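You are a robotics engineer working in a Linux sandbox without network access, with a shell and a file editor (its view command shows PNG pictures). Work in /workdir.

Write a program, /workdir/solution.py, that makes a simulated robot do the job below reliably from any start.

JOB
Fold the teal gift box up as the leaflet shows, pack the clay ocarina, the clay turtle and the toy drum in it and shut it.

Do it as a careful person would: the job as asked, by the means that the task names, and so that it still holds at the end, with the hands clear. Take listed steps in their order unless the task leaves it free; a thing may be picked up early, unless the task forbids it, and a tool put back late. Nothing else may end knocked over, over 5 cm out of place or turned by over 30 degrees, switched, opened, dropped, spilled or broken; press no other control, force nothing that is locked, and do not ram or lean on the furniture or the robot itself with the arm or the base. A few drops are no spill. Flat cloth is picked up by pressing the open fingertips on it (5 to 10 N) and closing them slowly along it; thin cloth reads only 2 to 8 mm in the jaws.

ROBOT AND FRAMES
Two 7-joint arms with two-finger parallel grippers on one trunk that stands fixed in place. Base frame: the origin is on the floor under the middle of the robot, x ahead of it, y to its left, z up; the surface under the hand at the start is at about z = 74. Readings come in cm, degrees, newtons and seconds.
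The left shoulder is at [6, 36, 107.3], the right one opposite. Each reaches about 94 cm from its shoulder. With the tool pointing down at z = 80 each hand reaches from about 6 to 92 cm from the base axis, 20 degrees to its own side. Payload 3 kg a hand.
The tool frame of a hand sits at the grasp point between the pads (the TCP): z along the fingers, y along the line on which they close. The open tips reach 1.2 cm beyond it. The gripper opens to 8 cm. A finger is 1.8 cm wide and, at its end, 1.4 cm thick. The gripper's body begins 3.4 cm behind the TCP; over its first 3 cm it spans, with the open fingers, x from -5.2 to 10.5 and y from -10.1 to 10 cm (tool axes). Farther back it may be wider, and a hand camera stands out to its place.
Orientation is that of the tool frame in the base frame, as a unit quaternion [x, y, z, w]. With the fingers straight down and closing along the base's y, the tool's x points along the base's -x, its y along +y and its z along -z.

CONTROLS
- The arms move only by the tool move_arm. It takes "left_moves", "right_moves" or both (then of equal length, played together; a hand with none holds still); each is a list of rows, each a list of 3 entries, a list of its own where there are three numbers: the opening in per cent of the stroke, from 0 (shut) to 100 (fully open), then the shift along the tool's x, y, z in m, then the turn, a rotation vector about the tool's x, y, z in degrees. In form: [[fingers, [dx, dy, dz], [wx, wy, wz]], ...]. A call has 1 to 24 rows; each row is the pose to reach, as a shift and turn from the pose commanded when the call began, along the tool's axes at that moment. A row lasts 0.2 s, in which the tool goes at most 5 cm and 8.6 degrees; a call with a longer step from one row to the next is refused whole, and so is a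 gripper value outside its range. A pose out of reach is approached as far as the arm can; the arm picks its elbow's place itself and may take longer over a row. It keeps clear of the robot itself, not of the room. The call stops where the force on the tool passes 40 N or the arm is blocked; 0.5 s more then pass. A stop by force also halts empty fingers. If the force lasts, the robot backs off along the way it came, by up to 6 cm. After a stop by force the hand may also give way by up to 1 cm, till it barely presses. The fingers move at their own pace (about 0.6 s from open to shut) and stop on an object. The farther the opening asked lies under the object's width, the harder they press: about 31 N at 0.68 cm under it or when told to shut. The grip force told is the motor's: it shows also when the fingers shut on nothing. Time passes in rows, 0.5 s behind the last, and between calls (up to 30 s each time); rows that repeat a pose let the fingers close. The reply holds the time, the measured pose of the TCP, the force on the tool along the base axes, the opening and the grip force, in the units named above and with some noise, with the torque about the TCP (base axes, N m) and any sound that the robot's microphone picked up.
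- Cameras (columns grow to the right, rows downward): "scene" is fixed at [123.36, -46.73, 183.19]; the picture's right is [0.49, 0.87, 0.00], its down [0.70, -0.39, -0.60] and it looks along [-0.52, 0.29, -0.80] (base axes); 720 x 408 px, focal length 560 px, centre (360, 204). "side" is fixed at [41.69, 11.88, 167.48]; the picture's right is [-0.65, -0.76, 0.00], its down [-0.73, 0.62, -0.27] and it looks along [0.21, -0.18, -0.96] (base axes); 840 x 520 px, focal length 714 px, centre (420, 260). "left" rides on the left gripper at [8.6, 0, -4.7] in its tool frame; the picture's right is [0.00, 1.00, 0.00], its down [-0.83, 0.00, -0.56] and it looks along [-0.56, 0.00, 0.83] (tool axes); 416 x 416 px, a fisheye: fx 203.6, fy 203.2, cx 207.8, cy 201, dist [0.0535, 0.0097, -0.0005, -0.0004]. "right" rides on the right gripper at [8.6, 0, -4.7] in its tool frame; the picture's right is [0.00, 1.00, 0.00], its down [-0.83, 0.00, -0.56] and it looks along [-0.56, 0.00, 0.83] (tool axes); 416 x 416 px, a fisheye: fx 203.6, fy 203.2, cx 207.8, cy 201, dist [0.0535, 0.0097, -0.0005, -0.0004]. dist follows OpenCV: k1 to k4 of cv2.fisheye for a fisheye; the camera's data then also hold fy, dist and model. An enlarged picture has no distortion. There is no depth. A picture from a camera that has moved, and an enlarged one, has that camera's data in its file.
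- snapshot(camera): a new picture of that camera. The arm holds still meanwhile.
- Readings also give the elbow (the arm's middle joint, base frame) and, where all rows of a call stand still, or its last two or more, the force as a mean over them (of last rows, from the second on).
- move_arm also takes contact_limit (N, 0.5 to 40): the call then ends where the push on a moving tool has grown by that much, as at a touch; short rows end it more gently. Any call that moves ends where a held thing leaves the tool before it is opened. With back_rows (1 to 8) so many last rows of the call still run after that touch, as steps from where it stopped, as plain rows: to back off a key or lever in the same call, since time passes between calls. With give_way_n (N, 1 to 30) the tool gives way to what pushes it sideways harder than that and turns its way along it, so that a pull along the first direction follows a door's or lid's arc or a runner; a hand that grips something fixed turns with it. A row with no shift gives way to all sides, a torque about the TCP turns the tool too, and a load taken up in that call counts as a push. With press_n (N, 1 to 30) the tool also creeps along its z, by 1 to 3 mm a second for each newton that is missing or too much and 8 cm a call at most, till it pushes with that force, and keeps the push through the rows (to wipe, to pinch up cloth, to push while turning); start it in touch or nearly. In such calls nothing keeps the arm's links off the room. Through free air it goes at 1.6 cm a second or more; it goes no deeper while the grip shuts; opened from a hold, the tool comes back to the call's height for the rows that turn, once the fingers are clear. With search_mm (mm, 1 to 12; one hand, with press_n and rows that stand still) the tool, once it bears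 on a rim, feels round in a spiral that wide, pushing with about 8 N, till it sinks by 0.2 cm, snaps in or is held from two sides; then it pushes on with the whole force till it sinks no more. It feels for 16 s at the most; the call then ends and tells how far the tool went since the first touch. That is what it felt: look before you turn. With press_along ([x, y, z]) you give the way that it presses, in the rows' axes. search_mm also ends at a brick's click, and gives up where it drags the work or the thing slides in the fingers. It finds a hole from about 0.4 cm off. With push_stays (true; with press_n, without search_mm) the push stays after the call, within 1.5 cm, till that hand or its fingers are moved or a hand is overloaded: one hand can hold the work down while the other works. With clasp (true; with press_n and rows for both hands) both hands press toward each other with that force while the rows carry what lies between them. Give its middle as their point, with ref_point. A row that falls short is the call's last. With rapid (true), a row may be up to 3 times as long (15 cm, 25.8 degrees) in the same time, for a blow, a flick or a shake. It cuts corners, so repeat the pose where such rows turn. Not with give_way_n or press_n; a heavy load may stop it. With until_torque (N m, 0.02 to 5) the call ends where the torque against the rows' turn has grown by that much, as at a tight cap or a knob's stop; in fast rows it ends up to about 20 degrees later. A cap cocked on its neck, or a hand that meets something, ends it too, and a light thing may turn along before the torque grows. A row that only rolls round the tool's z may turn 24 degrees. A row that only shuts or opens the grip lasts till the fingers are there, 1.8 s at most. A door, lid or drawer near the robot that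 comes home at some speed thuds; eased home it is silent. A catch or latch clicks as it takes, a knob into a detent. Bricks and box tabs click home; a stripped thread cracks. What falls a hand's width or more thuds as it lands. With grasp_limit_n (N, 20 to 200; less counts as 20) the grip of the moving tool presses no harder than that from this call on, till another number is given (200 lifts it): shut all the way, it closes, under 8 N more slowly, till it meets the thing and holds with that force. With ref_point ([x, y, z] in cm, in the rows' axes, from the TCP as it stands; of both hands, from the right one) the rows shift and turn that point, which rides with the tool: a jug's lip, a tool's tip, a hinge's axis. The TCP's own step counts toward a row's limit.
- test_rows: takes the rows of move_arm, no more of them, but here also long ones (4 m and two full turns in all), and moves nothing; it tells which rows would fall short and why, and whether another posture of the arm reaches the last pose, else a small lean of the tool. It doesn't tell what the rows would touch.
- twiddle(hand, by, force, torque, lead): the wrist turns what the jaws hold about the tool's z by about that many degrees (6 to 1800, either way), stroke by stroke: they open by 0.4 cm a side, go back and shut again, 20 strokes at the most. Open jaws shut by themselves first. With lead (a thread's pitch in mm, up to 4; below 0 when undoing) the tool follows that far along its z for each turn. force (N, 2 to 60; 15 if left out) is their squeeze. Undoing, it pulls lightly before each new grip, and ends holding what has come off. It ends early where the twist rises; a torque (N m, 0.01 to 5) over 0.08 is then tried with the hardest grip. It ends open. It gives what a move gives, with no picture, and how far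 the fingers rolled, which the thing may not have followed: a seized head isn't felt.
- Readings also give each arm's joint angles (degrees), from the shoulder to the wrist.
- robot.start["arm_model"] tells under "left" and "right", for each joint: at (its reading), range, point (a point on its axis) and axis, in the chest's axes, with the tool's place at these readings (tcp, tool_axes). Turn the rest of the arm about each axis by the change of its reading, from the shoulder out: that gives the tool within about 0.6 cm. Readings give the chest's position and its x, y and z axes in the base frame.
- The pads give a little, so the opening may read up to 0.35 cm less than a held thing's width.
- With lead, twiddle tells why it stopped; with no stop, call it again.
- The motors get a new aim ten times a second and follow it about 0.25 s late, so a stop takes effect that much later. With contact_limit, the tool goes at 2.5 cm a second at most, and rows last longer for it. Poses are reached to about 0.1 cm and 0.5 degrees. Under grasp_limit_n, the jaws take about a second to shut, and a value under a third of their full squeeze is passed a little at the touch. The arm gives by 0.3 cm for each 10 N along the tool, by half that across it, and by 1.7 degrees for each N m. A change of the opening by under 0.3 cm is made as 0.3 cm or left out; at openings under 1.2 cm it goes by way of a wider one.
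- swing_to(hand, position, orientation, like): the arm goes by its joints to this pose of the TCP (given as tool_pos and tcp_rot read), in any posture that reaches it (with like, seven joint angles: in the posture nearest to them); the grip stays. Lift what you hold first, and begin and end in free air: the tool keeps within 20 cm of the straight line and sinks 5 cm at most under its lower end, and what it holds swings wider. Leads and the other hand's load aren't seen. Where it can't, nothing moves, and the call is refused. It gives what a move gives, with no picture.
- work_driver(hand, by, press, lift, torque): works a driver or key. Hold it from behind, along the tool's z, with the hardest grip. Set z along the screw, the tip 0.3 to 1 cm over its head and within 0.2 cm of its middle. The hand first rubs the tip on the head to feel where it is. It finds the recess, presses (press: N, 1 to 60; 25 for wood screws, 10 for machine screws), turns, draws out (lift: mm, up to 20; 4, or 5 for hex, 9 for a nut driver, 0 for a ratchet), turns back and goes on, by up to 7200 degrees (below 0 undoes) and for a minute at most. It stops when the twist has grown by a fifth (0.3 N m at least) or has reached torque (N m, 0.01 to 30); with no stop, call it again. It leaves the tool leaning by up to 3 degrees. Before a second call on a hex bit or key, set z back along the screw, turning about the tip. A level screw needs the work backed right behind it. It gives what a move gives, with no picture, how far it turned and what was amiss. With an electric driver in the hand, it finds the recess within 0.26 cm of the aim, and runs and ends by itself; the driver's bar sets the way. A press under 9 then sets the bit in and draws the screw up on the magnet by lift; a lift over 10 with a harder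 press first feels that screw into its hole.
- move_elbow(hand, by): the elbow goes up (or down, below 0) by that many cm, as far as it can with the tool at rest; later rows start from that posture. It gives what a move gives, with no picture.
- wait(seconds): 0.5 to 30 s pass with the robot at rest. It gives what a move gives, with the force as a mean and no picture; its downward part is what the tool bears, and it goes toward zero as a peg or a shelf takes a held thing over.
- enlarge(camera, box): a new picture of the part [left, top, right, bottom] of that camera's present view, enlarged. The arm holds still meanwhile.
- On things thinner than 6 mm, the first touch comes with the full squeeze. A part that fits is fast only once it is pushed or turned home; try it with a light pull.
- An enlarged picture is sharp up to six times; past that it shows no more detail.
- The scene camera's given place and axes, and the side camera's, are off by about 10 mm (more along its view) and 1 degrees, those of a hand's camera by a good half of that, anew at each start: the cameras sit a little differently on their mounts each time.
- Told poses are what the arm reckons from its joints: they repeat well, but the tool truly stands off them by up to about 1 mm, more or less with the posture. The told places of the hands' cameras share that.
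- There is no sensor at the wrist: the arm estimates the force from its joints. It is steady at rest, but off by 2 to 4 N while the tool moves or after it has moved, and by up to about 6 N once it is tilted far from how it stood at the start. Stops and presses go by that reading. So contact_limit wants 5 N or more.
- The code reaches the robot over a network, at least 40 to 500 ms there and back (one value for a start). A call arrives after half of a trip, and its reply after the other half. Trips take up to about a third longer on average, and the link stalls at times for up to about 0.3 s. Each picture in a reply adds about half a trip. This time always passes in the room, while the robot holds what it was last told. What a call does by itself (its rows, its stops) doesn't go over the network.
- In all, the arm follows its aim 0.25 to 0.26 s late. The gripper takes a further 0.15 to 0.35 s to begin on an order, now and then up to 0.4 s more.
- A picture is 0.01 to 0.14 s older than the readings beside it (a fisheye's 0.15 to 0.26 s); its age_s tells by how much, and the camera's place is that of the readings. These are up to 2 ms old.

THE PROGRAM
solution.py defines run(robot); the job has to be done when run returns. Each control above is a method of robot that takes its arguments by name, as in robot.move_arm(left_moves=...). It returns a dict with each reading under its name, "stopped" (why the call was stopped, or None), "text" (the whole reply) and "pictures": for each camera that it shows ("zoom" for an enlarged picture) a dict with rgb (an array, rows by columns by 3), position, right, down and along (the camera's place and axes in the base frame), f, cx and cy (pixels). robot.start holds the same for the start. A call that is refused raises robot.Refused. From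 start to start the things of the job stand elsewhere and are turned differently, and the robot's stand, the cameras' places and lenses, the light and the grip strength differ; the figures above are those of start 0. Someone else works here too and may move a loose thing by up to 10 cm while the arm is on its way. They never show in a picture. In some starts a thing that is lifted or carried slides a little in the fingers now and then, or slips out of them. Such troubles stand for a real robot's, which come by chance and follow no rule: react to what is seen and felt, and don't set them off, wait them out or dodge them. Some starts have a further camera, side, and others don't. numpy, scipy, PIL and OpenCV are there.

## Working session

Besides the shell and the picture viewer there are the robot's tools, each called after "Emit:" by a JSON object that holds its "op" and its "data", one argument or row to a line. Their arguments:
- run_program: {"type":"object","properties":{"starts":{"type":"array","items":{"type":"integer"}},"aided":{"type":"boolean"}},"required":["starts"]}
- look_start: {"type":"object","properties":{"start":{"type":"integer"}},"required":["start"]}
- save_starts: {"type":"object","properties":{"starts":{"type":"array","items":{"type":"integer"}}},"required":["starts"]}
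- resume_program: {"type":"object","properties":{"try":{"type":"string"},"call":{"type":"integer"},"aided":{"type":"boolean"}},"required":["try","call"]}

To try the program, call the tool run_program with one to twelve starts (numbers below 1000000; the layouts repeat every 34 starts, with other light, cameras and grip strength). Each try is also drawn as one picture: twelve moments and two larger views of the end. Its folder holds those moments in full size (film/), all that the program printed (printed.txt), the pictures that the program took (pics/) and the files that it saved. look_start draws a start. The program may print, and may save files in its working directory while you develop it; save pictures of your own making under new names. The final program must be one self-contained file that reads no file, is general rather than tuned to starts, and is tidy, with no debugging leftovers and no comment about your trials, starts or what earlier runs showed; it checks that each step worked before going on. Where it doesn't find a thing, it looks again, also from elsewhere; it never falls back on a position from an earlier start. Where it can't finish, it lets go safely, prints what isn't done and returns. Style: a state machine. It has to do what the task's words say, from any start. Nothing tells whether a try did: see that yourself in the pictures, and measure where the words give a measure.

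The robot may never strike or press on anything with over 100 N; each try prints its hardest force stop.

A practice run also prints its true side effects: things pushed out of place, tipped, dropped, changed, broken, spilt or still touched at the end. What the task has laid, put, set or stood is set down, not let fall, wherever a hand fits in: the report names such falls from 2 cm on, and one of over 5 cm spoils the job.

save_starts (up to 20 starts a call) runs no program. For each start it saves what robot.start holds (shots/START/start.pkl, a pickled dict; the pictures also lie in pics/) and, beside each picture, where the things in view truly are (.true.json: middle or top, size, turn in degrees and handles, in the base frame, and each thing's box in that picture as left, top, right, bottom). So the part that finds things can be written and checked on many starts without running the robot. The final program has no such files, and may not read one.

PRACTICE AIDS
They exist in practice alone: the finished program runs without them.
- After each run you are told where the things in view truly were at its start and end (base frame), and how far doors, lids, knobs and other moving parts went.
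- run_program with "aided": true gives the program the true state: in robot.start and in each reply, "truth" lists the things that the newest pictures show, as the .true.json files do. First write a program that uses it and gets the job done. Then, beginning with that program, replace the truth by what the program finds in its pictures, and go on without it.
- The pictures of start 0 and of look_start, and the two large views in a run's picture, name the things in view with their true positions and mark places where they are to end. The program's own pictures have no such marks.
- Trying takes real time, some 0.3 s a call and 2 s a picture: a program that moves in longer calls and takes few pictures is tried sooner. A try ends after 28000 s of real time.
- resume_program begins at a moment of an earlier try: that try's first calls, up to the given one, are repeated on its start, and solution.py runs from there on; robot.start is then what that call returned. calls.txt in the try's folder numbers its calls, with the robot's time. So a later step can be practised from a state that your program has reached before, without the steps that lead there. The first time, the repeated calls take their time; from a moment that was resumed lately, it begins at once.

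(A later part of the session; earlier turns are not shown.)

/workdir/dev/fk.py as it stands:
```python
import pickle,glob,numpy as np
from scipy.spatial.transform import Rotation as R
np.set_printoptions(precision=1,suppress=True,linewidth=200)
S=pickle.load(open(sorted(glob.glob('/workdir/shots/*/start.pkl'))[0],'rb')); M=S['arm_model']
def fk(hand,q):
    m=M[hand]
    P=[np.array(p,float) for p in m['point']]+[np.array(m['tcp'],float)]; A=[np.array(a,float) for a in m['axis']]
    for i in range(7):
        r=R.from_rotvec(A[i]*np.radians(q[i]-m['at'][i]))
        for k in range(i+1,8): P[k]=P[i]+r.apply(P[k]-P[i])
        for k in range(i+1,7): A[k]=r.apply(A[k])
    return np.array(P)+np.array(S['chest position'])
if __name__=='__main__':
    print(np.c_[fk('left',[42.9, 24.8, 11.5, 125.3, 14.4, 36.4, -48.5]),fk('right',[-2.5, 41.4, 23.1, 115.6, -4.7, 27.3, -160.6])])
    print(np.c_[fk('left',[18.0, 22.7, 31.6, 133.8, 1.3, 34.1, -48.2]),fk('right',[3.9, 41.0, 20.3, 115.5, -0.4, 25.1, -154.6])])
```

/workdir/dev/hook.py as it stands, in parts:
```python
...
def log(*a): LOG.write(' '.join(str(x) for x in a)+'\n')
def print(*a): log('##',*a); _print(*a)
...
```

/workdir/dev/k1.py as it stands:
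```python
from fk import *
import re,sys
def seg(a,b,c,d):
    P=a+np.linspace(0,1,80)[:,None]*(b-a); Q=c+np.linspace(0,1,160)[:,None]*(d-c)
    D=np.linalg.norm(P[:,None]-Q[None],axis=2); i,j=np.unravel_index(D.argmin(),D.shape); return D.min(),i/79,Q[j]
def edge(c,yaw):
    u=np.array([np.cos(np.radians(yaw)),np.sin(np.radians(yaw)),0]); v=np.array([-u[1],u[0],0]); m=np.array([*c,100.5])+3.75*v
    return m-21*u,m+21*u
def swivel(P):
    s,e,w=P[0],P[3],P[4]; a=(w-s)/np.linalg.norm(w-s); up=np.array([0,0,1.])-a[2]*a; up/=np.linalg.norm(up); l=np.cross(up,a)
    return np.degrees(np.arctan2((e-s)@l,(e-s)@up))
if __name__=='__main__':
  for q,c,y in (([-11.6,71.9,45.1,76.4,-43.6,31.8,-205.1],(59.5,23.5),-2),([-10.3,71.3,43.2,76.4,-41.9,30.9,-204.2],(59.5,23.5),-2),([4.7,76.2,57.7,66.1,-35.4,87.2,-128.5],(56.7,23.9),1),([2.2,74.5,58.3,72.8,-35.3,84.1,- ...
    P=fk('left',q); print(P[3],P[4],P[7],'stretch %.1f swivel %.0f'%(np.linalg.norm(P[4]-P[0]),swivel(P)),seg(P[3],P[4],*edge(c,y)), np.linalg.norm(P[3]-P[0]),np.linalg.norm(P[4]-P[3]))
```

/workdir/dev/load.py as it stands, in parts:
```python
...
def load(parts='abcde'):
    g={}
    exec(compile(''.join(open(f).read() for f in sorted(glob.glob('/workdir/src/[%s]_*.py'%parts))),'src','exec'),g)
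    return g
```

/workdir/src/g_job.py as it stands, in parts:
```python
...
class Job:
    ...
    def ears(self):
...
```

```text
truly, parts that move: teal gift box left lid wing turns from 90 (shut) to 0 (open) degrees: 0 at the start, 0 to 171.4 on the way, 92.7 at the end; teal gift box left back ear turns from 90 (shut) to 0 (open) degrees: 0 at the start, -55.9 to 165.6 on the way, 89.5 at the end; teal gift box lid turns from 90 (shut) to 0 (open) degrees: 0 at the start, -0.7 to 95 on the way, 95 at the end; teal gift box back wall turns from 90 (shut) to 0 (open) degrees: -0 at the start, -0.9 to 90.5 on the way, 87.7 at the end; teal gift box left side turns from 90 (shut) to 0 (open) degrees: -0 at the start, -3.6 to 154.9 on the way, 90.5 at the end; teal gift box lid flap turns from 90 (shut) to 0 (open) degrees: 0 at the start, -2 to 99.9 on the way, 84.7 at the end; teal gift box right lid wing turns from 90 (shut) to 0 (open) degrees: 0 at the start, 0 to 170.8 on the way, 92.3 at the end; teal gift box right back ear turns from 90 (shut) to 0 (open) degrees: 0 at the start, -42.6 to 164.7 on the way, 89.5 at the end
Trouble with pack: stopped in row 6 (left hand): the arm was blocked (forearm on something outside); the commanded pose is now the measured one
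The box is folded, packed and shut.

start 101: the program ran to its end; ended at 848 s after 384 calls; force stops 0; side effects: none; picture: runs/079_start101/film.png
truly, at the start (base frame, cm): teal gift box middle [61.6, -11.3, 74.1], turned 101.0 degrees; clay ocarina middle [84.2, 8.9, 75.1], turned -1.0 degrees; teal gift box inside top [61.5, -11.4, 74.3], turned 101.0 degrees; clay turtle middle [69.8, 7.9, 75.1], turned -84.0 degrees; toy drum middle [61.7, 6.6, 75.1], turned -178.0 degrees; leaflet middle [68.6, 23.1, 87.3], turned 2.0 degrees; teal gift box left lid wing middle [44.5, -24.0, 74.1], turned to 0.0 degrees (shut 90.0, open 0.0); teal gift box left back ear middle [54.1, -23.2, 74.1], turned to 0.0 degrees (shut 90.0, open 0.0); teal gift box lid middle [43.0, -14.9, 74.1], turned to 0.0 degrees (shut 90.0, open 0.0); teal gift box back wall middle [52.1, -13.2, 74.1], turned to -0.0 degrees (shut 90.0, open 0.0); teal gift box lid flap middle [34.5, -16.6, 74.1], turned to -0.0 degrees (shut 90.0, open 0.0); teal gift box left side middle [63.6, -21.4, 74.1], turned to -0.0 degrees (shut 90.0, open 0.0); teal gift box right lid wing middle [41.0, -6.0, 74.1], turned to 0.0 degrees (shut 90.0, open 0.0); teal gift box right back ear middle [50.2, -3.2, 74.1], turned to 0.0 degrees (shut 90.0, open 0.0); teal gift box left front ear middle [73.1, -19.5, 74.1], turned to -0.0 degrees (shut 90.0, open 0.0); teal gift box right side middle [59.7, -1.3, 74.1], turned to -0.0 degrees (shut 90.0, open 0.0)
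truly, at the end (base frame, cm): teal gift box middle [58.6, -4.9, 74.1], turned 90.0 degrees; clay ocarina middle [58.2, -8.9, 75.4], turned 59.0 degrees; teal gift box inside top [58.4, -4.9, 74.3], turned 90.0 degrees; clay turtle middle [56.9, -1.1, 75.4], turned 118.0 degrees; toy drum middle [61.3, -4.2, 75.4], turned 93.0 degrees; leaflet middle [69.1, 23.0, 87.3], turned 2.0 degrees; teal gift box left lid wing middle [58.1, -12.0, 77.1], turned to 92.7 degrees (shut 90.0, open 0.0); teal gift box right lid wing middle [58.1, 2.2, 77.1], turned to 92.3 degrees (shut 90.0, open 0.0); teal gift box left side middle [58.6, -12.6, 76.7], turned to 90.5 degrees (shut 90.0, open 0.0); teal gift box right side middle [58.6, 2.7, 76.7], turned to 90.3 degrees (shut 90.0, open 0.0); teal gift box lid middle [57.9, -4.9, 79.0], turned to 94.4 degrees (shut 90.0, open 0.0); teal gift box right back ear middle [51.7, -0.2, 76.7], turned to 89.5 degrees (shut 90.0, open 0.0); teal gift box left back ear middle [51.7, -9.7, 76.7], turned to 89.5 degrees (shut 90.0, open 0.0); teal gift box wall top middle [65.4, -4.9, 79.3], turned to 87.4 degrees (shut 90.0, open 0.0); teal gift box left front ear middle [65.4, -9.6, 76.7], turned to 89.6 degrees (shut 90.0, open 0.0); teal gift box right front ear middle [65.4, -0.2, 76.7], turned to 89.6 degrees (shut 90.0, open 0.0)
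truly, parts that move: teal gift box left lid wing turns from 90 (shut) to 0 (open) degrees: 0 at the start, 0 to 171.3 on the way, 92.7 at the end; teal gift box left back ear turns from 90 (shut) to 0 (open) degrees: 0 at the start, -46.1 to 162.8 on the way, 89.5 at the end; teal gift box lid turns from 90 (shut) to 0 (open) degrees: 0 at the start, -0.7 to 94.4 on the way, 94.4 at the end; teal gift box back wall turns from 90 (shut) to 0 (open) degrees: -0 at the start, -0.7 to 90.5 on the way, 86.5 at the end; teal gift box lid flap turns from 90 (shut) to 0 (open) degrees: -0 at the start, -0 to 97.9 on the way, 85.4 at the end; teal gift box left side turns from 90 (shut) to 0 (open) degrees: -0 at the start, -0 to 152.1 on the way, 90.5 at the end; teal gift box right lid wing turns from 90 (shut) to 0 (open) degrees: 0 at the start, 0 to 170.7 on the way, 92.3 at the end; teal gift box right back ear turns from 90 (shut) to 0 (open) degrees: 0 at the start, -37.3 to 161.7 on the way, 89.5 at the end
The box is folded, packed and shut.
```

```bash
cd /workdir
cut -c1-220 runs/079_start53/log.txt | head -30
```

```text
STATE survey call 0 t0
  1 t2 views_from/send  L(61.97 15.01 30.04|0 -2 1|8.0) R(59.01 -15.02 30.02|-1 1 0|8.0) 
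  2 t3 swing right [11.3, 28.0, 8.0, 80.9, 7.3, 103.4, 19.3] [1.0, 29.4, 21.6, 80.9, 2.3, 103.0, 23.0] 
  5 t8 views_from/send  L(14.98 5.95 28.02|-2 0 1|8.0) R(-14.98 5.93 28.03|0 1 1|8.0) box -0.0 -0.4 t0 MOVED leaflet -1.7 -20.0 
  8 t13 views_from/send  L(22.84 6.55 29.01|-1 1 1|8.0) R(-4.81 -9.74 28.92|1 1 0|8.0) box -0.0 -0.4 t0 
  9 t15 swing left [-4.2, 21.1, 34.4, 98.5, -13.3, 64.3, -145.9] [12.7, 18.5, 14.9, 98.7, -5.3, 63.4, -150.9] 
TOYS oca(21.6 -5.2)e0.2 tur(19.0 13.7)e0.7 dru(16.2 20.6)e0.2
DESK 28.5 -33.0 [ 60.69 -15.88  64.65] {'left': array([-0.28, -0.42, -0.68, -0.25, -0.29, -0.15]), 'right': array([-1.13, -0.23,  1.12, -0.31,  0.94,  0.11])} {'name': 'teal gift box', 'centre': [60.6, -15.7, 74.2], 'siz
STATE place call 11 t15
FULL "time_s: 19.8\nleft_tool_pos: [65.93, -2.97, 94.0]\nleft_tcp_rot: [0.922, 0.385, -0.045, 0.006]\nleft_contact_force: [-0.5, -1.1, 1.1]\nleft_torque: [0.06, -0.02, 0.23]\nleft_opening: 7.62\nleft_grasp_force: 0.0\nle
  12 t20 drag/send*  L(13.82 0.85 18.76|-1 -0 1|7.6) R(-8.82 -2.37 16.59|-1 -1 -0|6.3) MOVED leaflet 1.1 -4.3  stopped in row 13 (left hand): the force on the tool passed its limit at 55 N (the readings are from after th
## Trouble with place: stopped in row 13 (left hand): the force on the tool passed its limit at 55 N (the readings are from after the stop); the commanded pose is now the measured one
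  13 t21 free/send  L(13.87 0.88 21.77|-1 1 0|6.0) MOVED leaflet 0.3 -0.4 MOVED drum 0.0 -0.6 
  14 t22 free/send  R(-8.74 -2.33 19.56|1 0 0|6.0) 
  15 t24 views_from/send  L(14.98 6.00 27.97|-1 1 1|8.0) R(-15.01 5.93 28.01|-0 0 1|8.0) 
  16 t26 swing right [3.3, -16.2, 8.5, 142.1, 2.8, 54.1, -54.8] [-3.4, -16.6, 15.0, 142.0, 5.1, 54.2, -56.6] 
LOOK 18 (60.7 -15.9 64.7) mis 0.046 cpu 0.1 err 0.11 0.17 -0.3 
TOYS oca?(21.6 -5.2)e0.2 tur?(19.0 13.7)e0.7 dru?(16.2 20.6)e0.3
STATE place call 18 t26
FULL "time_s: 28.6\nleft_tool_pos: [65.56, -5.91, 89.48]\nleft_tcp_rot: [0.851, 0.521, -0.055, 0.022]\nleft_contact_force: [0.3, -1.6, 1.4]\nleft_torque: [0.1, 0.06, 0.18]\nleft_opening: 5.98\nleft_grasp_force: 0.1\nleft
  19 t29 drag/send*  L(10.94 -0.11 14.24|-1 -1 1|6.0) R(-11.04 0.83 14.10|-1 -1 -1|6.0)  stopped in row 6 (left hand): the force on the tool passed its limit at 78 N (the readings are from after the stop); the commanded 
## Trouble with place: stopped in row 6 (left hand): the force on the tool passed its limit at 78 N (the readings are from after the stop); the commanded pose is now the measured one
  20 t30 free/send  L(10.91 0.04 17.31|-2 1 -0|6.0) 
  21 t31 free/send  R(-10.99 0.95 17.36|1 -1 -1|6.0) 
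     resync right 0.29 0.0
  22 t33 views_from/send  L(15.06 6.02 27.89|-1 -0 0|8.0) R(-15.03 6.02 28.07|-1 1 1|8.0) 
LOOK 24 (60.7 -15.9 64.7) mis 0.066 cpu 0.7 err 0.14 0.14 -0.3 
TOYS oca?(21.6 -5.3)e0.2 tur?(19.0 13.7)e0.7 dru?(16.2 20.5)e0.3
STATE place call 24 t33
FULL "time_s: 36.6\nleft_tool_pos: [65.99, -6.65, 89.41]\nleft_tcp_rot: [0.856, 0.513, -0.059, 0.024]\nleft_contact_force: [0.7, -1.9, -0.2]\nleft_torque: [0.29, 0.04, 0.08]\nleft_opening: 5.98\nleft_grasp_force: 0.1\nle
```

View /workdir/runs/079_start53/film.png

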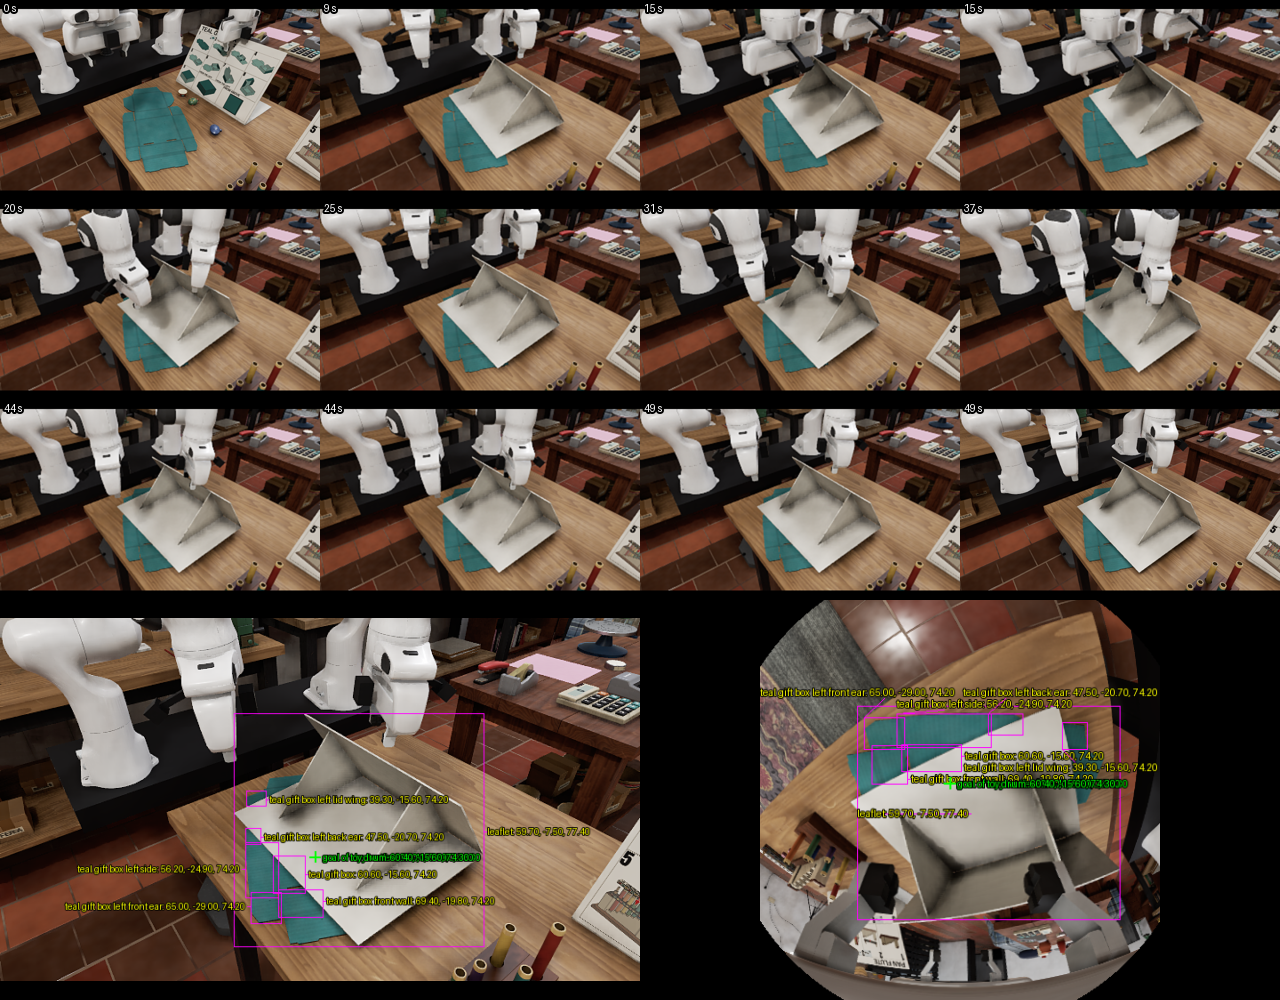

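```bash
cd /workdir; head -3 runs/079_start53/calls.txt; ls runs/079_start53/pics | head -5; python3 - <<'E'
import pickle,glob,json,numpy as np
A=[]
for f in glob.glob('shots/*/start.pkl'):
    d=pickle.load(open(f,'rb')); A.append([*d['left_tool_pos'],*d['right_tool_pos']])
A=np.array(A); print(len(A),A.min(0),A.max(0))
for f in sorted(glob.glob('runs/079_start53/pics/000*left.json')): print(json.load(open(f)))
E
```

```text
1 2.0 s move_arm
2 3.3 s swing_to
3 3.5 s enlarge
000_left.json
000_left.png
000_right.json
000_right.png
000_scene.json
42 [ 44.7    5.45  97.8   43.52 -38.41  97.43] [ 64.88  35.48 108.14  64.47 -10.74 107.89]
{'position': [50.55, 25.66, 102.2], 'right': [0.0005, 1.0, -0.0005], 'down': [0.8262, -0.0001, 0.5634], 'along': [0.5634, -0.0008, -0.8262], 'f': 203.6, 'cx': 207.8, 'cy': 201.0, 'fy': 203.2, 'dist': [0.0535, 0.0097, -0.0005, -0.0004], 'model': 'fisheye', 'age_s': 0.174}
```

Emit:
{"op": "save_starts", "data": {
  "starts": [53]
}}

```text
shots/53: start.pkl, pics/000_scene.true.json, pics/000_right.true.json, pics/000_left.true.json, pics/000_side.true.json
```

```bash
cd /workdir; for s in 54 94; do echo == $s; awk '/STATE pack/{p=1} p' runs/079_start$s/log.txt | grep -v -E "views_from|rise/|resync|^FULL|free/|stand_aside" | cut -c1-200 | head -$([ $s = 54 ] && echo 30 || echo 22); done
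```

```text
== 54
STATE pack call 293 t665
  295 t672 pick_up/send  L(16.29 -24.06 12.21|0 -0 0|7.4) 
  296 t673 swing left elbow [3.5, 55.2, 16.2, 73.2, -16.3, 29.5, -180.9] [3.5, 55.2, 16.2, 73.2, -16.3, 29.6, -180.8]  SHORT
  297 t675 pick_up/send  L(16.27 -24.13 9.23|-1 -1 1|7.4) 
  299 t677 pick_up/send  L(15.51 -26.23 3.41|-0 -2 1|7.4) 
  300 t680 touch/send*  L(15.19 -27.13 3.74|-0 -2 2|7.4)  q [7.7, 73.6, 14.2, 51.4, -15.5, 31.7, -183.1] [14.1, -24.7, -12.8, 138.9, -5.7, 65.1, -84.8] the left forearm leant on something, up to 43 N 
## Trouble with pack: stopped in row 6 (left hand): the arm was blocked (forearm on something outside); the commanded pose is now the measured one
  305 t689 swing left [26.0, -2.0, 0.2, 127.0, 0.0, 54.9, -65.0] [26.0, -2.0, 0.2, 126.9, 0.0, 54.9, -65.2] 
  306 t690 swing right [22.9, -5.8, -0.6, 131.4, 0.1, 54.0, -66.4] [6.9, -5.7, 15.1, 130.9, 1.8, 54.7, -67.7] 
LOOK 308 (61.4 -2.2 88.9) mis 0.038 cpu 0.1 err -0.25 0.04 -0.1 bw=25/26 l=2/-0 f=47/47 lw=98/94 rw=94/94
TOYS tur(14.9 -4.7)e0.7 dru(15.1 10.0)e0.2 oca(15.1 -27.1)e0.3
STATE pack call 308 t690
  310 t697 pick_up/send  L(16.70 -24.06 12.02|1 -2 1|7.2)  hardest press of base, trunk or arm so far: 41 N
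  311 t698 swing left elbow [3.0, 55.3, 16.2, 73.1, -12.3, 30.0, -188.3] [3.0, 55.2, 16.2, 73.1, -12.3, 30.0, -188.2]  SHORT
  312 t700 pick_up/send  L(16.66 -23.95 8.98|0 -0 5|7.2)  hardest press of base, trunk or arm so far: 41 N
  314 t702 pick_up/send  L(15.53 -26.23 3.31|1 -0 3|7.2)  hardest press of base, trunk or arm so far: 41 N
  315 t705 touch/send*  L(15.43 -27.09 3.91|1 -2 0|7.2)  q [6.7, 73.6, 15.5, 51.2, -13.7, 32.9, -189.1] [-5.0, -23.6, 4.6, 138.4, 1.9, 65.2, -92.0] the left forearm leant on something, up to 41 N hard
## Trouble with pack: stopped in row 6 (left hand): the arm was blocked (forearm on something outside); the commanded pose is now the measured one
  320 t714 swing left [26.2, -2.0, -0.1, 127.0, 0.1, 55.0, -64.9] [26.3, -1.9, -0.1, 126.8, 0.1, 55.0, -64.9] 
LOOK 322 (61.5 -2.2 89.0) mis 0.034 cpu 0.1 err -0.25 0.05 -0.0 bw=25/26 l=2/-0 f=47/47 lw=98/94 rw=95/94
TOYS tur(14.9 -4.7)e0.8 dru(15.1 10.0)e0.2 oca(15.1 -27.1)e0.3
STATE pack call 322 t714
  324 t721 pick_up/send  L(15.86 -23.71 12.20|0 -2 1|7.2)  hardest press of base, trunk or arm so far: 41 N
  325 t722 swing left elbow [8.3, 53.9, 10.3, 74.0, -16.4, 29.4, -168.0] [8.3, 54.0, 10.3, 73.8, -16.4, 29.4, -168.0]  SHORT
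  326 t724 pick_up/send  L(15.80 -23.75 9.20|-0 -1 3|7.2)  hardest press of base, trunk or arm so far: 41 N
  328 t726 pick_up/send  L(15.35 -26.30 3.31|0 -2 2|7.2)  hardest press of base, trunk or arm so far: 41 N
  329 t729 touch/send*  L(14.50 -27.13 3.09|2 -1 1|7.2)  q [11.0, 75.2, 10.2, 48.5, -17.0, 33.0, -169.5] [-3.5, -23.6, 3.2, 138.4, 1.3, 65.1, -91.3] the left forearm leant on something, up to 42 N har
## Trouble with pack: stopped in row 6 (left hand): the arm was blocked (forearm on something outside); the commanded pose is now the measured one
  334 t738 swing left [26.1, -2.0, 0.1, 127.0, 0.2, 54.8, -65.0] [26.1, -2.0, 0.0, 127.0, 0.2, 54.8, -65.2] 
LOOK 336 (61.4 -2.2 89.0) mis 0.040 cpu 0.1 err -0.23 0.04 -0.0 bw=25/26 l=1/-0 f=47/47 lw=98/94 rw=95/94
== 94
STATE pack call 303 t648
  305 t655 pick_up/send  L(15.86 -22.79 11.52|-1 -3 -0|7.3) 
  306 t656 swing left elbow [-5.9, 55.4, 24.5, 81.2, -26.3, 17.3, -180.5] [-0.2, 53.4, 17.6, 82.2, -12.8, 15.8, -188.7]  SHORT
  307 t657 pick_up/send  L(15.85 -22.78 8.50|-1 -1 1|7.3) 
  309 t659 pick_up/send  L(14.43 -25.87 3.32|-2 -2 1|7.3) 
  310 t661 touch/send*  L(13.98 -27.56 1.93|-0 -2 -0|7.3)  q [5.1, 77.9, 17.4, 50.7, -14.2, 22.0, -191.0] [13.7, -24.4, -12.2, 138.4, -5.9, 65.7, -84.9] the left forearm leant on something, up to 39 N
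## Trouble with pack: stopped in row 6 (left hand): the arm was blocked (forearm on something outside); the commanded pose is now the measured one
  315 t671 swing left [28.3, -1.9, -4.3, 126.8, -0.1, 55.3, -66.5] [28.3, -1.9, -4.3, 126.7, -0.1, 55.3, -67.1] 
  316 t672 swing right [23.0, -3.2, 0.8, 128.4, -0.1, 54.9, -65.0] [8.2, -3.1, 15.4, 128.0, 0.9, 55.1, -65.8] 
LOOK 318 (62.3 -0.3 89.0) mis 0.037 cpu 0.1 err -0.07 -0.03 -0.0 bw=24/26 l=2/-0 f=48/48 lw=96/93 rw=94/94
TOYS tur(16.7 -2.1)e0.4 dru(17.7 6.7)e0.1 oca(14.0 -26.9)e0.4
STATE pack call 318 t672
  320 t679 pick_up/send  L(16.12 -22.95 11.65|-0 -3 0|7.3)  hardest press of base, trunk or arm so far: 38 N
  321 t680 swing left elbow [-0.3, 53.3, 17.5, 82.3, -13.9, 15.2, -187.0] [7.0, 51.9, 9.2, 82.5, 3.6, 14.7, -198.5]  SHORT
  322 t681 pick_up/send  L(16.08 -22.95 8.65|-1 -3 0|7.3)  hardest press of base, trunk or arm so far: 38 N
  324 t684 pick_up/send  L(14.45 -25.90 3.35|0 -2 -0|7.3)  hardest press of base, trunk or arm so far: 38 N
  325 t685 touch/send  L(13.81 -27.22 0.92|1 -2 0|7.3)  hardest press of base, trunk or arm so far: 38 N
  326 t688 grip/send  L(13.81 -27.24 0.93|1 -3 0|4.4)  hardest press of base, trunk or arm so far: 38 N
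  327 t693 lay_in/send  L(-2.19 1.53 7.39|-0 0 1|4.4) MOVED ocarina -29.4 -15.5  hardest press of base, trunk or arm so far: 38 N
  328 t695 lay_in/send  L(-2.21 1.47 2.17|1 -0 1|4.4)  hardest press of base, trunk or arm so far: 38 N
  329 t696 touch/send*  L(-2.23 1.47 1.75|-1 0 1|4.4)  hardest press of base, trunk or arm so far: 38 N
  330 t698 lay_in/send  L(-2.24 1.48 1.79|-1 -1 1|5.3)  hardest press of base, trunk or arm so far: 38 N
```

```bash
cd /workdir; awk '/STATE pack/{p=1} p' runs/079_start56/log.txt | grep -v -E "views_from|rise/|resync|^FULL|stand_aside|swing" | cut -c1-260 | sed -n 14,36p; grep -B6 -A2 "Trouble with wings" runs/079_start66/log.txt | grep -v FULL | cut -c1-250
```

```text
STATE pack call 315 t780
  317 t790 pick_up/send  L(15.85 -0.44 12.49|1 0 -2|7.1) box -0.0 0.3 t0 
  319 t793 pick_up/send  L(15.86 -0.43 9.38|1 1 0|7.1) box -0.0 0.3 t0 
  321 t796 pick_up/send  L(13.99 0.08 3.37|1 1 -0|7.1) box -0.0 0.3 t0 
  322 t798 touch/send  L(13.24 0.33 0.69|-1 2 -1|7.1) box -0.0 0.3 t0 
  323 t801 grip/send  L(13.29 0.36 0.71|-1 2 -0|5.4) box -0.0 0.3 t0 
  324 t806 lay_in/send  L(4.89 1.47 7.43|1 2 -1|5.4) box -0.0 0.3 t0 MOVED turtle -1.6 -8.8 
  325 t808 lay_in/send*  L(3.65 1.63 7.41|0 0 -1|4.8) MOVED turtle -1.0 -2.6  stopped in row 3 (left hand): the held thing left the tool; the commanded pose is now the measured one
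## Trouble with pack: the clay turtle has slipped out
  326 t810 free/send  L(3.64 1.69 10.40|1 -0 -3|0.4) 
  327 t812 free/send  R(-27.38 13.15 37.91|0 -1 -2|8.0) 
LOOK 332 (61.3 -8.8 89.8) mis 0.040 cpu 0.1 err -0.10 0.23 0.8 bw=26/27 l=1/-1 f=47/49 lw=98/94 rw=95/95
TOYS dru(11.2 10.2)e0.1 oca(-3.1 1.1)e0.5 tur(2.5 1.9)e0.6
STATE pack call 332 t818
  334 t826 pick_up/send  R(15.70 10.92 11.71|1 1 1|7.2) 
  335 t828 pick_up/send  R(15.70 10.88 8.72|-0 0 1|7.2) 
  337 t830 pick_up/send  R(12.36 10.23 3.45|0 1 0|7.2) 
  338 t832 touch/send  R(10.90 10.01 1.09|0 -0 0|7.2) 
  339 t835 grip/send  R(10.89 10.02 1.09|0 -0 1|4.1) 
  340 t840 lay_in/send  R(1.58 -1.63 7.55|-2 0 -2|4.1) MOVED drum 12.0 -9.6 
  341 t842 lay_in/send  R(1.56 -1.59 2.30|1 0 2|4.1) 
  342 t844 touch/send*  R(1.56 -1.63 2.12|1 -0 2|4.1) 
  343 t846 lay_in/send  R(1.56 -1.63 2.12|1 -0 2|5.0) 
  228 t564 lift_edge/send  L(13.81 20.27 1.47|-1 1 1|0.0) box -0.2 0.9 t27 
  229 t566 touch/send  L(13.58 20.15 0.35|0 1 2|0.0) box -0.2 0.9 t27 
  230 t569 touch/send*  L(13.65 20.17 0.00|-0 -1 2|0.0) box -0.2 0.9 t27 
  231 t570 lift_edge/send  L(13.50 20.18 0.03|-0 -1 1|0.0) box -0.2 0.9 t27 
  232 t571 touch/send*  L(13.11 20.19 -0.01|0 0 1|0.0) box -0.2 0.9 t27  stopped in row 4 (left hand): the force on the tool passed its limit at 40 N (the readings are from after the stop); the commanded pose is now the mea
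## Trouble with wings: stopped in row 4 (left hand): the force on the tool passed its limit at 40 N (the readings are from after the stop); the commanded pose is now the measured one
  233 t573 free/send  L(13.12 20.20 2.98|-2 -0 0|0.0) box -0.2 0.9 t27 
  234 t574 free/send  R(-4.61 19.63 3.28|1 -0 -2|4.0) box -0.2 0.4 t16 
```

```bash
cd /workdir; grep -h "leant" runs/079_start*/log.txt | grep -v FULL | cut -c1-150; grep -h "MOVED leaflet" runs/079_start{54,94,101}/log.txt | cut -c1-120; grep -B3 -A6 "swing left elbow" runs/079_start101/log.txt | awk '/pick_up|touch|elbow/' | cut -c1-150 | sed -n '/t6[0-9][0-9]/p' | head -8; cd dev; cat > k2.py <<'E'
from k1 import *
def frame(c,yaw):
    u=np.array([np.cos(np.radians(yaw)),np.sin(np.radians(yaw)),0]); v=np.array([-u[1],u[0],0]); return lambda p: np.array([(p-[*c,74])@u,(p-[*c,74])@v+9.65,p[2]-74])
for q,c,y in (([-11.6,71.9,45.1,76.4,-43.6,31.8,-205.1],(59.5,23.5),-2),([7.7,73.6,14.2,51.4,-15.5,31.7,-183.1],(62.4,29.2),-4),([11.0,75.2,10.2,48.5,-17.0,33.0,-169.5],(62.4,29.2),-4),([5.1,77.9,17.4,50.7,-14.2,22.0,-191.0],(65,32.3),0)):
    P=fk('left',q); F=frame(c,y); print(P[3],P[4],P[6],'| elbow',F(P[3]),'w',F(P[4]),'w7',F(P[6]),'swivel %.0f'%swivel(P))
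E
python3 k2.py; ls ../runs/079_start54/film
```

```text
  300 t680 touch/send*  L(15.19 -27.13 3.74|-0 -2 2|7.4)  q [7.7, 73.6, 14.2, 51.4, -15.5, 31.7, -183.1] [14.1, -24.7, -12.8, 138.9, -5.7, 65.1, -84.8
  315 t705 touch/send*  L(15.43 -27.09 3.91|1 -2 0|7.2)  q [6.7, 73.6, 15.5, 51.2, -13.7, 32.9, -189.1] [-5.0, -23.6, 4.6, 138.4, 1.9, 65.2, -92.0] th
  329 t729 touch/send*  L(14.50 -27.13 3.09|2 -1 1|7.2)  q [11.0, 75.2, 10.2, 48.5, -17.0, 33.0, -169.5] [-3.5, -23.6, 3.2, 138.4, 1.3, 65.1, -91.3] t
  343 t752 touch/send*  L(15.22 -27.56 2.07|2 1 0|7.4)  q [10.3, 78.2, 11.2, 44.6, -16.4, 33.9, -174.3] [-2.1, -23.5, 2.0, 138.3, 0.6, 65.4, -90.8] th
  344 t754 free/send  L(15.26 -27.53 4.86|-1 -2 3|7.4)  q [9.6, 73.1, 11.6, 49.7, -16.7, 34.0, -173.7] [-2.1, -23.5, 2.0, 138.3, 0.6, 65.4, -90.8] the
  357 t778 touch/send*  L(15.06 -27.57 1.42|-1 -0 0|7.4)  q [10.5, 79.7, 11.5, 42.6, -15.6, 34.3, -174.9] [-0.8, -23.5, 0.9, 138.3, 0.0, 65.5, -90.4] 
  310 t661 touch/send*  L(13.98 -27.56 1.93|-0 -2 -0|7.3)  q [5.1, 77.9, 17.4, 50.7, -14.2, 22.0, -191.0] [13.7, -24.4, -12.2, 138.4, -5.9, 65.7, -84.
  311 t662 free/send  L(13.99 -27.50 4.76|-1 -2 -1|7.3)  q [4.3, 73.1, 17.7, 55.3, -14.6, 22.4, -189.9] [13.7, -24.4, -12.2, 138.3, -5.9, 65.7, -84.9]
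  303 t684 rise/send  L(17.56 -26.99 15.98|0 -0 2|7.4) R(-34.11 12.95 37.90|0 -2 1|8.0) MOVED leaflet 0.2 0.1  hardest p
  318 t709 rise/send  L(17.73 -26.99 15.99|0 -2 2|7.2) R(-34.11 12.75 37.94|-0 -3 1|8.0) MOVED leaflet 0.3 0.1  hardest 
  332 t733 rise/send  L(16.98 -27.09 15.93|-0 -1 4|7.2) R(-34.10 12.80 37.96|0 -3 -0|8.0) MOVED leaflet 0.2 0.3  hardest
  346 t757 rise/send  L(18.05 -27.56 15.85|-0 1 2|7.4) R(-34.06 12.84 37.99|-0 -1 0|8.0) MOVED leaflet 0.3 0.2  hardest 
  360 t782 rise/send  L(17.99 -27.46 15.87|-0 -2 2|7.4) R(-34.13 12.81 37.96|2 -2 -0|8.0) MOVED leaflet 0.9 1.5  hardest
  313 t665 rise/send  L(16.84 -27.42 15.95|-0 -2 -0|7.3) R(-35.83 13.71 38.08|-1 2 3|8.0) MOVED leaflet 0.5 0.3  hardest
  256 t580 views_from/send  L(14.97 8.85 28.02|1 0 -0|8.0) R(-14.92 8.86 27.95|1 3 -0|8.0) MOVED leaflet 0.5 -0.1 
  266 t600 touch/send*  L(4.79 19.60 0.35|2 -1 1|4.0) box -0.2 0.9 t26 
  269 t607 swing right elbow [-4.8, 14.5, 27.5, 158.7, 18.2, 5.5, -86.0] [-38.7, 23.8, 46.1, 155.6, -49.4, 10.5, -36.1]  
  295 t663 pick_up/send  L(11.43 -18.73 11.13|3 -2 3|7.3) 
  296 t664 swing left elbow [13.4, 59.8, 26.0, 66.5, -72.2, 62.6, -73.2] [19.3, 57.9, 15.7, 66.9, -63.4, 58.4, -74.9]  SHORT
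  297 t666 pick_up/send  L(11.30 -18.74 8.04|2 -1 3|7.3) 
  299 t668 pick_up/send  L(14.11 -21.72 3.27|3 -1 2|7.3) 
  300 t670 touch/send  L(15.31 -23.06 1.11|2 -2 3|7.3) 
  314 t699 pick_up/send  L(15.35 -8.55 12.51|2 1 1|7.1) 
[ 38.4  36.7 111.6] [66.9 16.9 93.1] [75.6  8.4 86.7] | elbow [-21.6  22.1  37.6] w [ 7.6  3.3 19.1] w7 [16.7 -4.9 12.7] swivel 44
[ 38.   29.6 108.5] [72.8 18.7 94. ] [84.5 14.3 88. ] | elbow [-24.4   8.4  34.5] w [11.1 -0.1 20. ] w7 [23.1 -3.7 14. ] swivel 14
[ 37.7  28.3 107.5] [72.7 17.3 93.4] [84.3 12.9 87.2] | elbow [-24.5   7.   33.5] w [11.1 -1.5 19.4] w7 [23.  -5.1 13.2] swivel 10
[ 38.2  30.6 106.2] [72.3 20.2 89.8] [84.7 15.8 85.3] | elbow [-26.8   8.   32.2] w [ 7.3 -2.4 15.8] w7 [19.7 -6.8 11.3] swivel 18
00_0s.png
01_43s.png
02_79s.png
03_107s.png
04_165s.png
05_235s.png
06_328s.png
07_454s.png
08_628s.png
09_738s.png
10_863s.png
11_968s.png
```

```bash
cd /workdir; grep -B13 "Trouble with wings" runs/079_start66/log.txt | cut -c1-200 | grep -v FULL | head -9; grep FULL runs/079_start66/log.txt | cut -c1-700; echo; awk '/STATE ears/{p=1} p' runs/079_start65/log.txt | grep -E "LOOK|hold_ears|press|touch|##|be=" | cut -c1-130 | head -40
```

```text
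  221 t548 swing right elbow [4.7, 25.4, 25.5, 145.7, -9.0, 12.3, -52.5] [-16.4, 33.0, 40.5, 142.9, -44.1, 18.2, -26.7]  
  222 t550 hold/send  R(-4.70 19.64 1.17|-0 -0 -1|4.0) box -0.2 0.7 t24 
  223 t551 touch/send*  R(-4.64 19.69 0.39|-0 1 0|4.0) box -0.2 0.9 t27 
  224 t553 press/send  R(-4.65 19.66 0.34|-3 5 24|4.0) box -0.2 0.9 t27 
  225 t557 fold_wing/send  L(14.82 20.31 3.90|-1 1 1|0.0) box -0.2 0.9 t27  q [3.7, 20.1, 26.9, 151.1, -10.2, 6.5, -51.5] [-5.9, 31.3, 29.7, 143.3, -53.5, 10.7, -17.0]
  226 t559 swing left elbow [3.7, 20.1, 26.9, 151.1, -10.2, 6.5, -51.5] [-22.1, 29.0, 44.8, 146.9, -54.0, 14.4, -19.2]  
  227 t562 fold_wing/send  L(14.88 20.27 4.02|-1 0 1|0.0) box -0.2 0.9 t27  q [3.8, 20.2, 26.9, 146.7, -31.5, 17.6, 59.4] [-5.9, 31.4, 29.7, 143.2, -53.5, 10.7, -17.0]
  228 t564 lift_edge/send  L(13.81 20.27 1.47|-1 1 1|0.0) box -0.2 0.9 t27 
  229 t566 touch/send  L(13.58 20.15 0.35|0 1 2|0.0) box -0.2 0.9 t27 
FULL "time_s: 571.4\nleft_tool_pos: [41.03, 8.16, 75.24]\nleft_tcp_rot: [0.002, 1.0, 0.0, 0.0]\nleft_contact_force: [-0.2, 0.4, 1.4]\nleft_torque: [0.08, -0.23, 0.07]\nleft_opening: 0.0\nleft_grasp_force: 0.1\nleft_joint angles: [10.9, 28.3, 20.2, 141.8, -40.0, 14.7, 67.8]\nleft_elbow: [26.81, 29.12, 131.49]\nright_tool_pos: [41.5, -9.78, 75.62]\nright_tcp_rot: [-0.703, 0.708, 0.041, 0.042]\nright_contact_force: [-1.6, -1.2, 5.6]\nright_torque: [-0.11, 0.11, 0.07]\nright_opening: 4.03\nright_grasp_force: 0.6\nright_joint angles: [-5.9, 31.2, 29.8, 143.4, -53.4, 10.8, -17.1]\nright_elbow: [28.79, -34.21, 130.6]\nleft joints allow a turn about the tool's z of: [300.0, -130.0]\nchest position: 

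  72 t158 fold_ears/send  L(8.53 -0.12 2.74|2 -1 5|0.3) lbe=-17 ls=70 lfe=-14
  74 t167 fold_ears/send  R(-5.76 -0.11 2.65|2 0 0|6.5) box -0.1 -0.3 t0 rbe=154 rs=78
  75 t168 fold_ears/send  R(-5.98 -0.56 2.65|0 -1 -1|6.5) rbe=161
  76 t171 fold_ears/send  R(-5.77 6.03 8.67|1 -1 0|6.8) rbe=85
  82 t189 fold_ears/send  L(7.94 -0.01 2.71|0 -0 -0|4.0) lbe=-15 ls=82 lfe=-15
LOOK 86 (55.3 -15.6 92.4) mis 0.054 cpu 0.3 err -0.11 -0.11 0.4 ls=83/82 rs=78/74 lbe=-12/-15 lfe=-13/-15 rbe=89/85 rfe=85/85
  92 t214 fold_ears/send  L(5.79 -0.09 2.63|-1 3 1|6.5) box 0.1 -0.3 t0 lbe=153 ls=77
  93 t216 fold_ears/send  L(5.91 -0.57 2.68|-0 2 1|6.5) lbe=158 ls=74
  94 t219 fold_ears/send  L(5.82 6.05 8.58|1 1 -2|6.8) lbe=84
LOOK 104 (55.3 -15.4 92.1) mis 0.053 cpu 0.3 err -0.11 -0.18 0.1 ls=77/74 rs=84/81 lbe=86/84 lfe=89/86 rbe=110/85 rfe=86/85
  107 t251 touch/send*  L(2.70 16.48 0.58|-1 1 1|0.0) 
  108 t252 press/send  L(2.71 16.47 0.36|6 4 21|0.0) 
  111 t261 touch/send  R(0.05 -19.91 0.45|1 -0 -1|0.0) 
  112 t264 touch/send  R(0.07 -19.95 -0.02|-1 -0 1|0.0) 
  114 t267 touch/send*  R(-0.00 -19.35 0.16|1 -2 -2|0.0) 
LOOK 124 (55.2 -15.3 91.6) mis 0.050 cpu 0.3 err -0.14 -0.21 -0.4 ls=78/74 rs=84/81 fw=3/1 wt=25/39 iw=14/4
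  127 t300 touch/send*  L(2.83 16.49 0.58|0 0 1|0.0) 
  128 t302 press/send  L(2.81 16.50 0.33|6 4 21|0.0) 
LOOK 138 (55.2 -15.2 91.4) mis 0.055 cpu 0.2 err -0.15 -0.22 0.4 ls=78/74 rs=82/81 fw=40/42 wt=34/36 iw=6/3
  140 t338 hold_ears/send  L(-0.09 5.91 6.71|0 -1 1|8.0) 
  141 t340 touch/send*  L(-0.04 5.90 4.71|0 -0 3|8.0) rbe=71 lbe=70
  142 t345 press/send  L(-0.16 5.91 2.49|-1 -0 14|5.0) box 0.8 -0.6 t1 rbe=41 lbe=60 ls=92 lfe=88
  143 t347 press/send  L(-0.16 5.95 2.11|-1 0 12|5.0) box 0.9 -0.6 t3 lbe=57
## Trouble with inner wall: the left hand slipped off the ears
  144 t348 free/send  L(-0.00 5.96 4.44|-0 -1 -0|5.0) box 0.8 -0.4 t0 rbe=65 bw=-0 lbe=66 ls=82
LOOK 149 (55.3 -14.3 90.1) mis 0.046 cpu 0.3 err -0.01 -0.30 0.1 ls=84/82 rs=80/77 fw=39/40 wt=36/36 iw=1/3
  151 t364 hold_ears/send  L(-0.02 5.93 6.69|1 1 0|8.0) box -0.0 -0.3 t0 
  152 t366 touch/send  L(-0.05 5.91 4.53|-0 0 2|8.0) box -0.0 -0.3 t0 
  153 t372 press/send  L(-0.09 5.93 2.47|2 -0 14|5.1) box -0.0 -0.3 t1 rbe=54 lbe=49 ls=92 lfe=88
  154 t373 press/send  L(-0.08 5.93 2.45|3 -1 16|5.1) box -0.0 -0.3 t1 
## Trouble with inner wall: the left hand slipped off the ears
  155 t375 free/send  L(-0.00 5.94 4.74|2 1 0|5.0) rbe=65 lbe=66 ls=82 lfe=86
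LOOK 160 (55.3 -14.2 90.2) mis 0.051 cpu 0.3 err -0.05 -0.21 0.2 ls=85/82 rs=80/76 fw=39/40 wt=42/36 iw=-5/3
  162 t392 hold_ears/send  L(-0.04 5.98 6.72|0 -1 1|8.0) 
  163 t394 touch/send  L(0.02 5.95 4.51|-1 1 0|8.0) 
  164 t399 press/send  L(-0.00 5.94 2.46|1 -0 14|5.0) box -0.1 -0.3 t1 rbe=56 lbe=47 ls=92 lfe=88
  165 t401 press/send  L(-0.00 5.94 2.45|1 -0 15|5.0) box -0.1 -0.3 t1 
## Trouble with inner wall: the left hand slipped off the ears
  166 t402 free/send  L(-0.02 5.96 4.74|0 -1 -1|5.0) box -0.1 -0.3 t0 rbe=65 lbe=66 ls=82 lfe=86
LOOK 171 (55.4 -14.3 90.0) mis 0.057 cpu 0.3 err 0.01 -0.25 0.0 ls=84/82 rs=79/75 fw=38/40 wt=46/36 iw=-9/3
```

```bash
cd /workdir; python3 - <<'E'
import glob,re
for toy in ('turtle','ocarina'):
    o=[]
    for r in sorted(glob.glob('runs/06[58]_*')+glob.glob('runs/07[59]_*')):
        L=open(r+'/log.txt').read().split('\n')
        for i,l in enumerate(L):
            if 'lay_in' in l and 'MOVED '+toy in l and 'grip/send' in L[i-1]:
                m=re.search(r'\(\S+ \S+ (\S+)\|.*\|(\S+?)\)',L[i-1]); m2=re.search(r'\|([\d.]+)\)',l); o.append('%s:%s/%s%s'%(r.split('start')[1],m.group(2),m.group(1)[:3],'' if abs(float(m2.group(1))-float(m.group(2)))<0.15 else '>'+m2.group(1)))
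    print(toy,' '.join(o))
E
ls runs/079_start56/view3*.pkl; python3 - <<'E'
import pickle,cv2,numpy as np
a=[pickle.load(open('/workdir/runs/079_start56/view%d.pkl'%n,'rb'))['picture']['rgb'] for n in (320,)]
cv2.imwrite('/tmp/t.png',a[0][:,:,::-1])
print(a[0].shape)
E
```

```text
turtle 69:4.1/0.6 71:4.0/0.3 73:3.9/0.4 75:3.9/0.3 77:4.1/0.6 79:4.3/0.8 81:3.9/0.5 83:3.9/0.4 42:3.9/0.4 44:3.9/0.7 46:4.0/0.4 48:4.4/0.8 51:5.5/0.4 52:3.9/0.5 59:3.9/0.5 64:3.9/0.7 101:4.0/0.5 54:4.2/0.7 55:3.9/0.4 56:5.4/0.7 62:4.1/0.4 66:4.1/0.7 70:4.1/0.6 72:3.9/0.5 92:4.0/0.4 94:4.0/0.5
ocarina 69:4.5/0.4 71:4.4/0.3 73:4.4/0.2>4.2 75:4.5/0.4 77:4.5/0.4 79:4.5/0.6 81:4.4/1.0 83:4.4/0.3 42:4.4/0.4 44:4.8/0.5 46:4.4/0.4 48:4.5/0.8 51:4.4/0.8 52:4.5/0.4 59:4.4/0.9 64:4.6/0.4 101:4.3/1.1 54:4.4/0.8>4.1 55:4.4/0.4 56:4.4/0.8 62:4.4/0.4 66:4.5/0.6 70:4.5/0.4 72:4.5/1.1 92:4.5/0.3 94:4.4/0.9
runs/079_start56/view301.pkl
runs/079_start56/view320.pkl
runs/079_start56/view336.pkl
(416, 416, 3)
```

```bash
cd /workdir; cat dev/x10.py | head -40; cd dev; python3 - <<'E'
from k1 import *
for h,q in (('left',[10.9, 28.3, 20.2, 141.8, -40.0, 14.7, 67.8]),('right',[-5.9, 31.2, 29.8, 143.4, -53.4, 10.8, -17.1]),('left',[-22.1, 29.0, 44.8, 146.9, -54.0, 14.4, -19.2]),('left',[3.8, 20.2, 26.9, 146.7, -31.5, 17.6, 59.4])):
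    P=fk(h,q); print(h,P[3],P[4],P[6],'%.0f'%swivel(P))
E
cd ..; python3 - <<'E'
import glob,re
v=[]
for r in sorted(glob.glob('runs/06[58]_*')+glob.glob('runs/07[59]_*')):
    for l in open(r+'/log.txt'):
        if l.startswith('LOOK'): v+=[(int(a),int(b)) for a,b in re.findall(r'[lr]be=(-?\d+)/(-?\d+)',l) if int(b)>50]
import numpy as np
v=np.array(v); print(len(v),'true',np.percentile(v[:,1],[0,5,50,95,100]),'measured',np.sort(v[:,0])[:8],np.sort(v[:,0])[-8:])
E
grep -h "STATE wings" runs/079_start66/log.txt; grep -h "STATE pack" runs/079_start{54,94,56}/log.txt | cut -c1-30 | tr '\n' ';'
```

```text
push0=Folder.push_over
def push_over(self,hand,crease,finger,top,*a,**k):
    arms=self.arms; robot=arms.robot.r; go0=arms.go; n=[0]
    def go(h,*p,**o):
        r=go0(h,*p,**o); n[0]+=1
        if n[0]==2:
            place,axes,_=arms.aim[h]; d=-crease.box.axes@vec(*unit(crease.way),0)
            rows=[[0.0,((d*0.5*k+vec(0,0,0.5))@axes/100).tolist(),[0,0,0]] for k in range(1,20)]
            t=robot.test_rows(**{h+'_moves':rows}); log('   MARGIN',[l[:60]+l[l.find('('):][:60] for l in t['text'].split('\n') if 'row' in l or 'reach' in l][:1])
        return r
    arms.go=go
    try: push0(self,hand,crease,finger,top,*a,**k)
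    finally: arms.go=go0
Folder.push_over=push_over
left [ 26.9  29.1 131.5] [37.7 16.3 95.9] [41.   8.2 85.2] 10
right [ 28.8 -34.3 130.6] [ 38.7 -20.5  95.2] [ 41.4 -10.9  85.5] -16
left [ 27.1  38.3 132.1] [38.1 21.5 98.3] [41.  11.7 89. ] 21
left [ 23.5  31.1 134.4] [36.5 17.5 99.9] [41.   9.9 89.2] 9
105 true [84. 84. 86. 89. 89.] measured [83 84 84 84 84 84 84 84] [ 91  92  92  92  98 109 109 110]
STATE wings call 218 t539
STATE wings call 240 t586
STATE wings call 270 t660
STATE wings call 302 t737
STATE pack call 293 t665;STATE pack call 308 t690;STATE pack call 322 t714;STATE pack call 336 t738;STATE pack call 350 t763;STATE pack call 364 t787;STATE pack call 382 t820;STATE pack call 401 t856;STATE pack call 418 t886;STATE pack call 303 t648;STATE pack call 318 t672;STATE pack call 336 t705;STATE pack call 353 t731;STATE pack call 370 t760;STATE pack call 296 t738;STATE pack call 315 t780;STATE pack call 332 t818;STATE pack call 348 t853;
```

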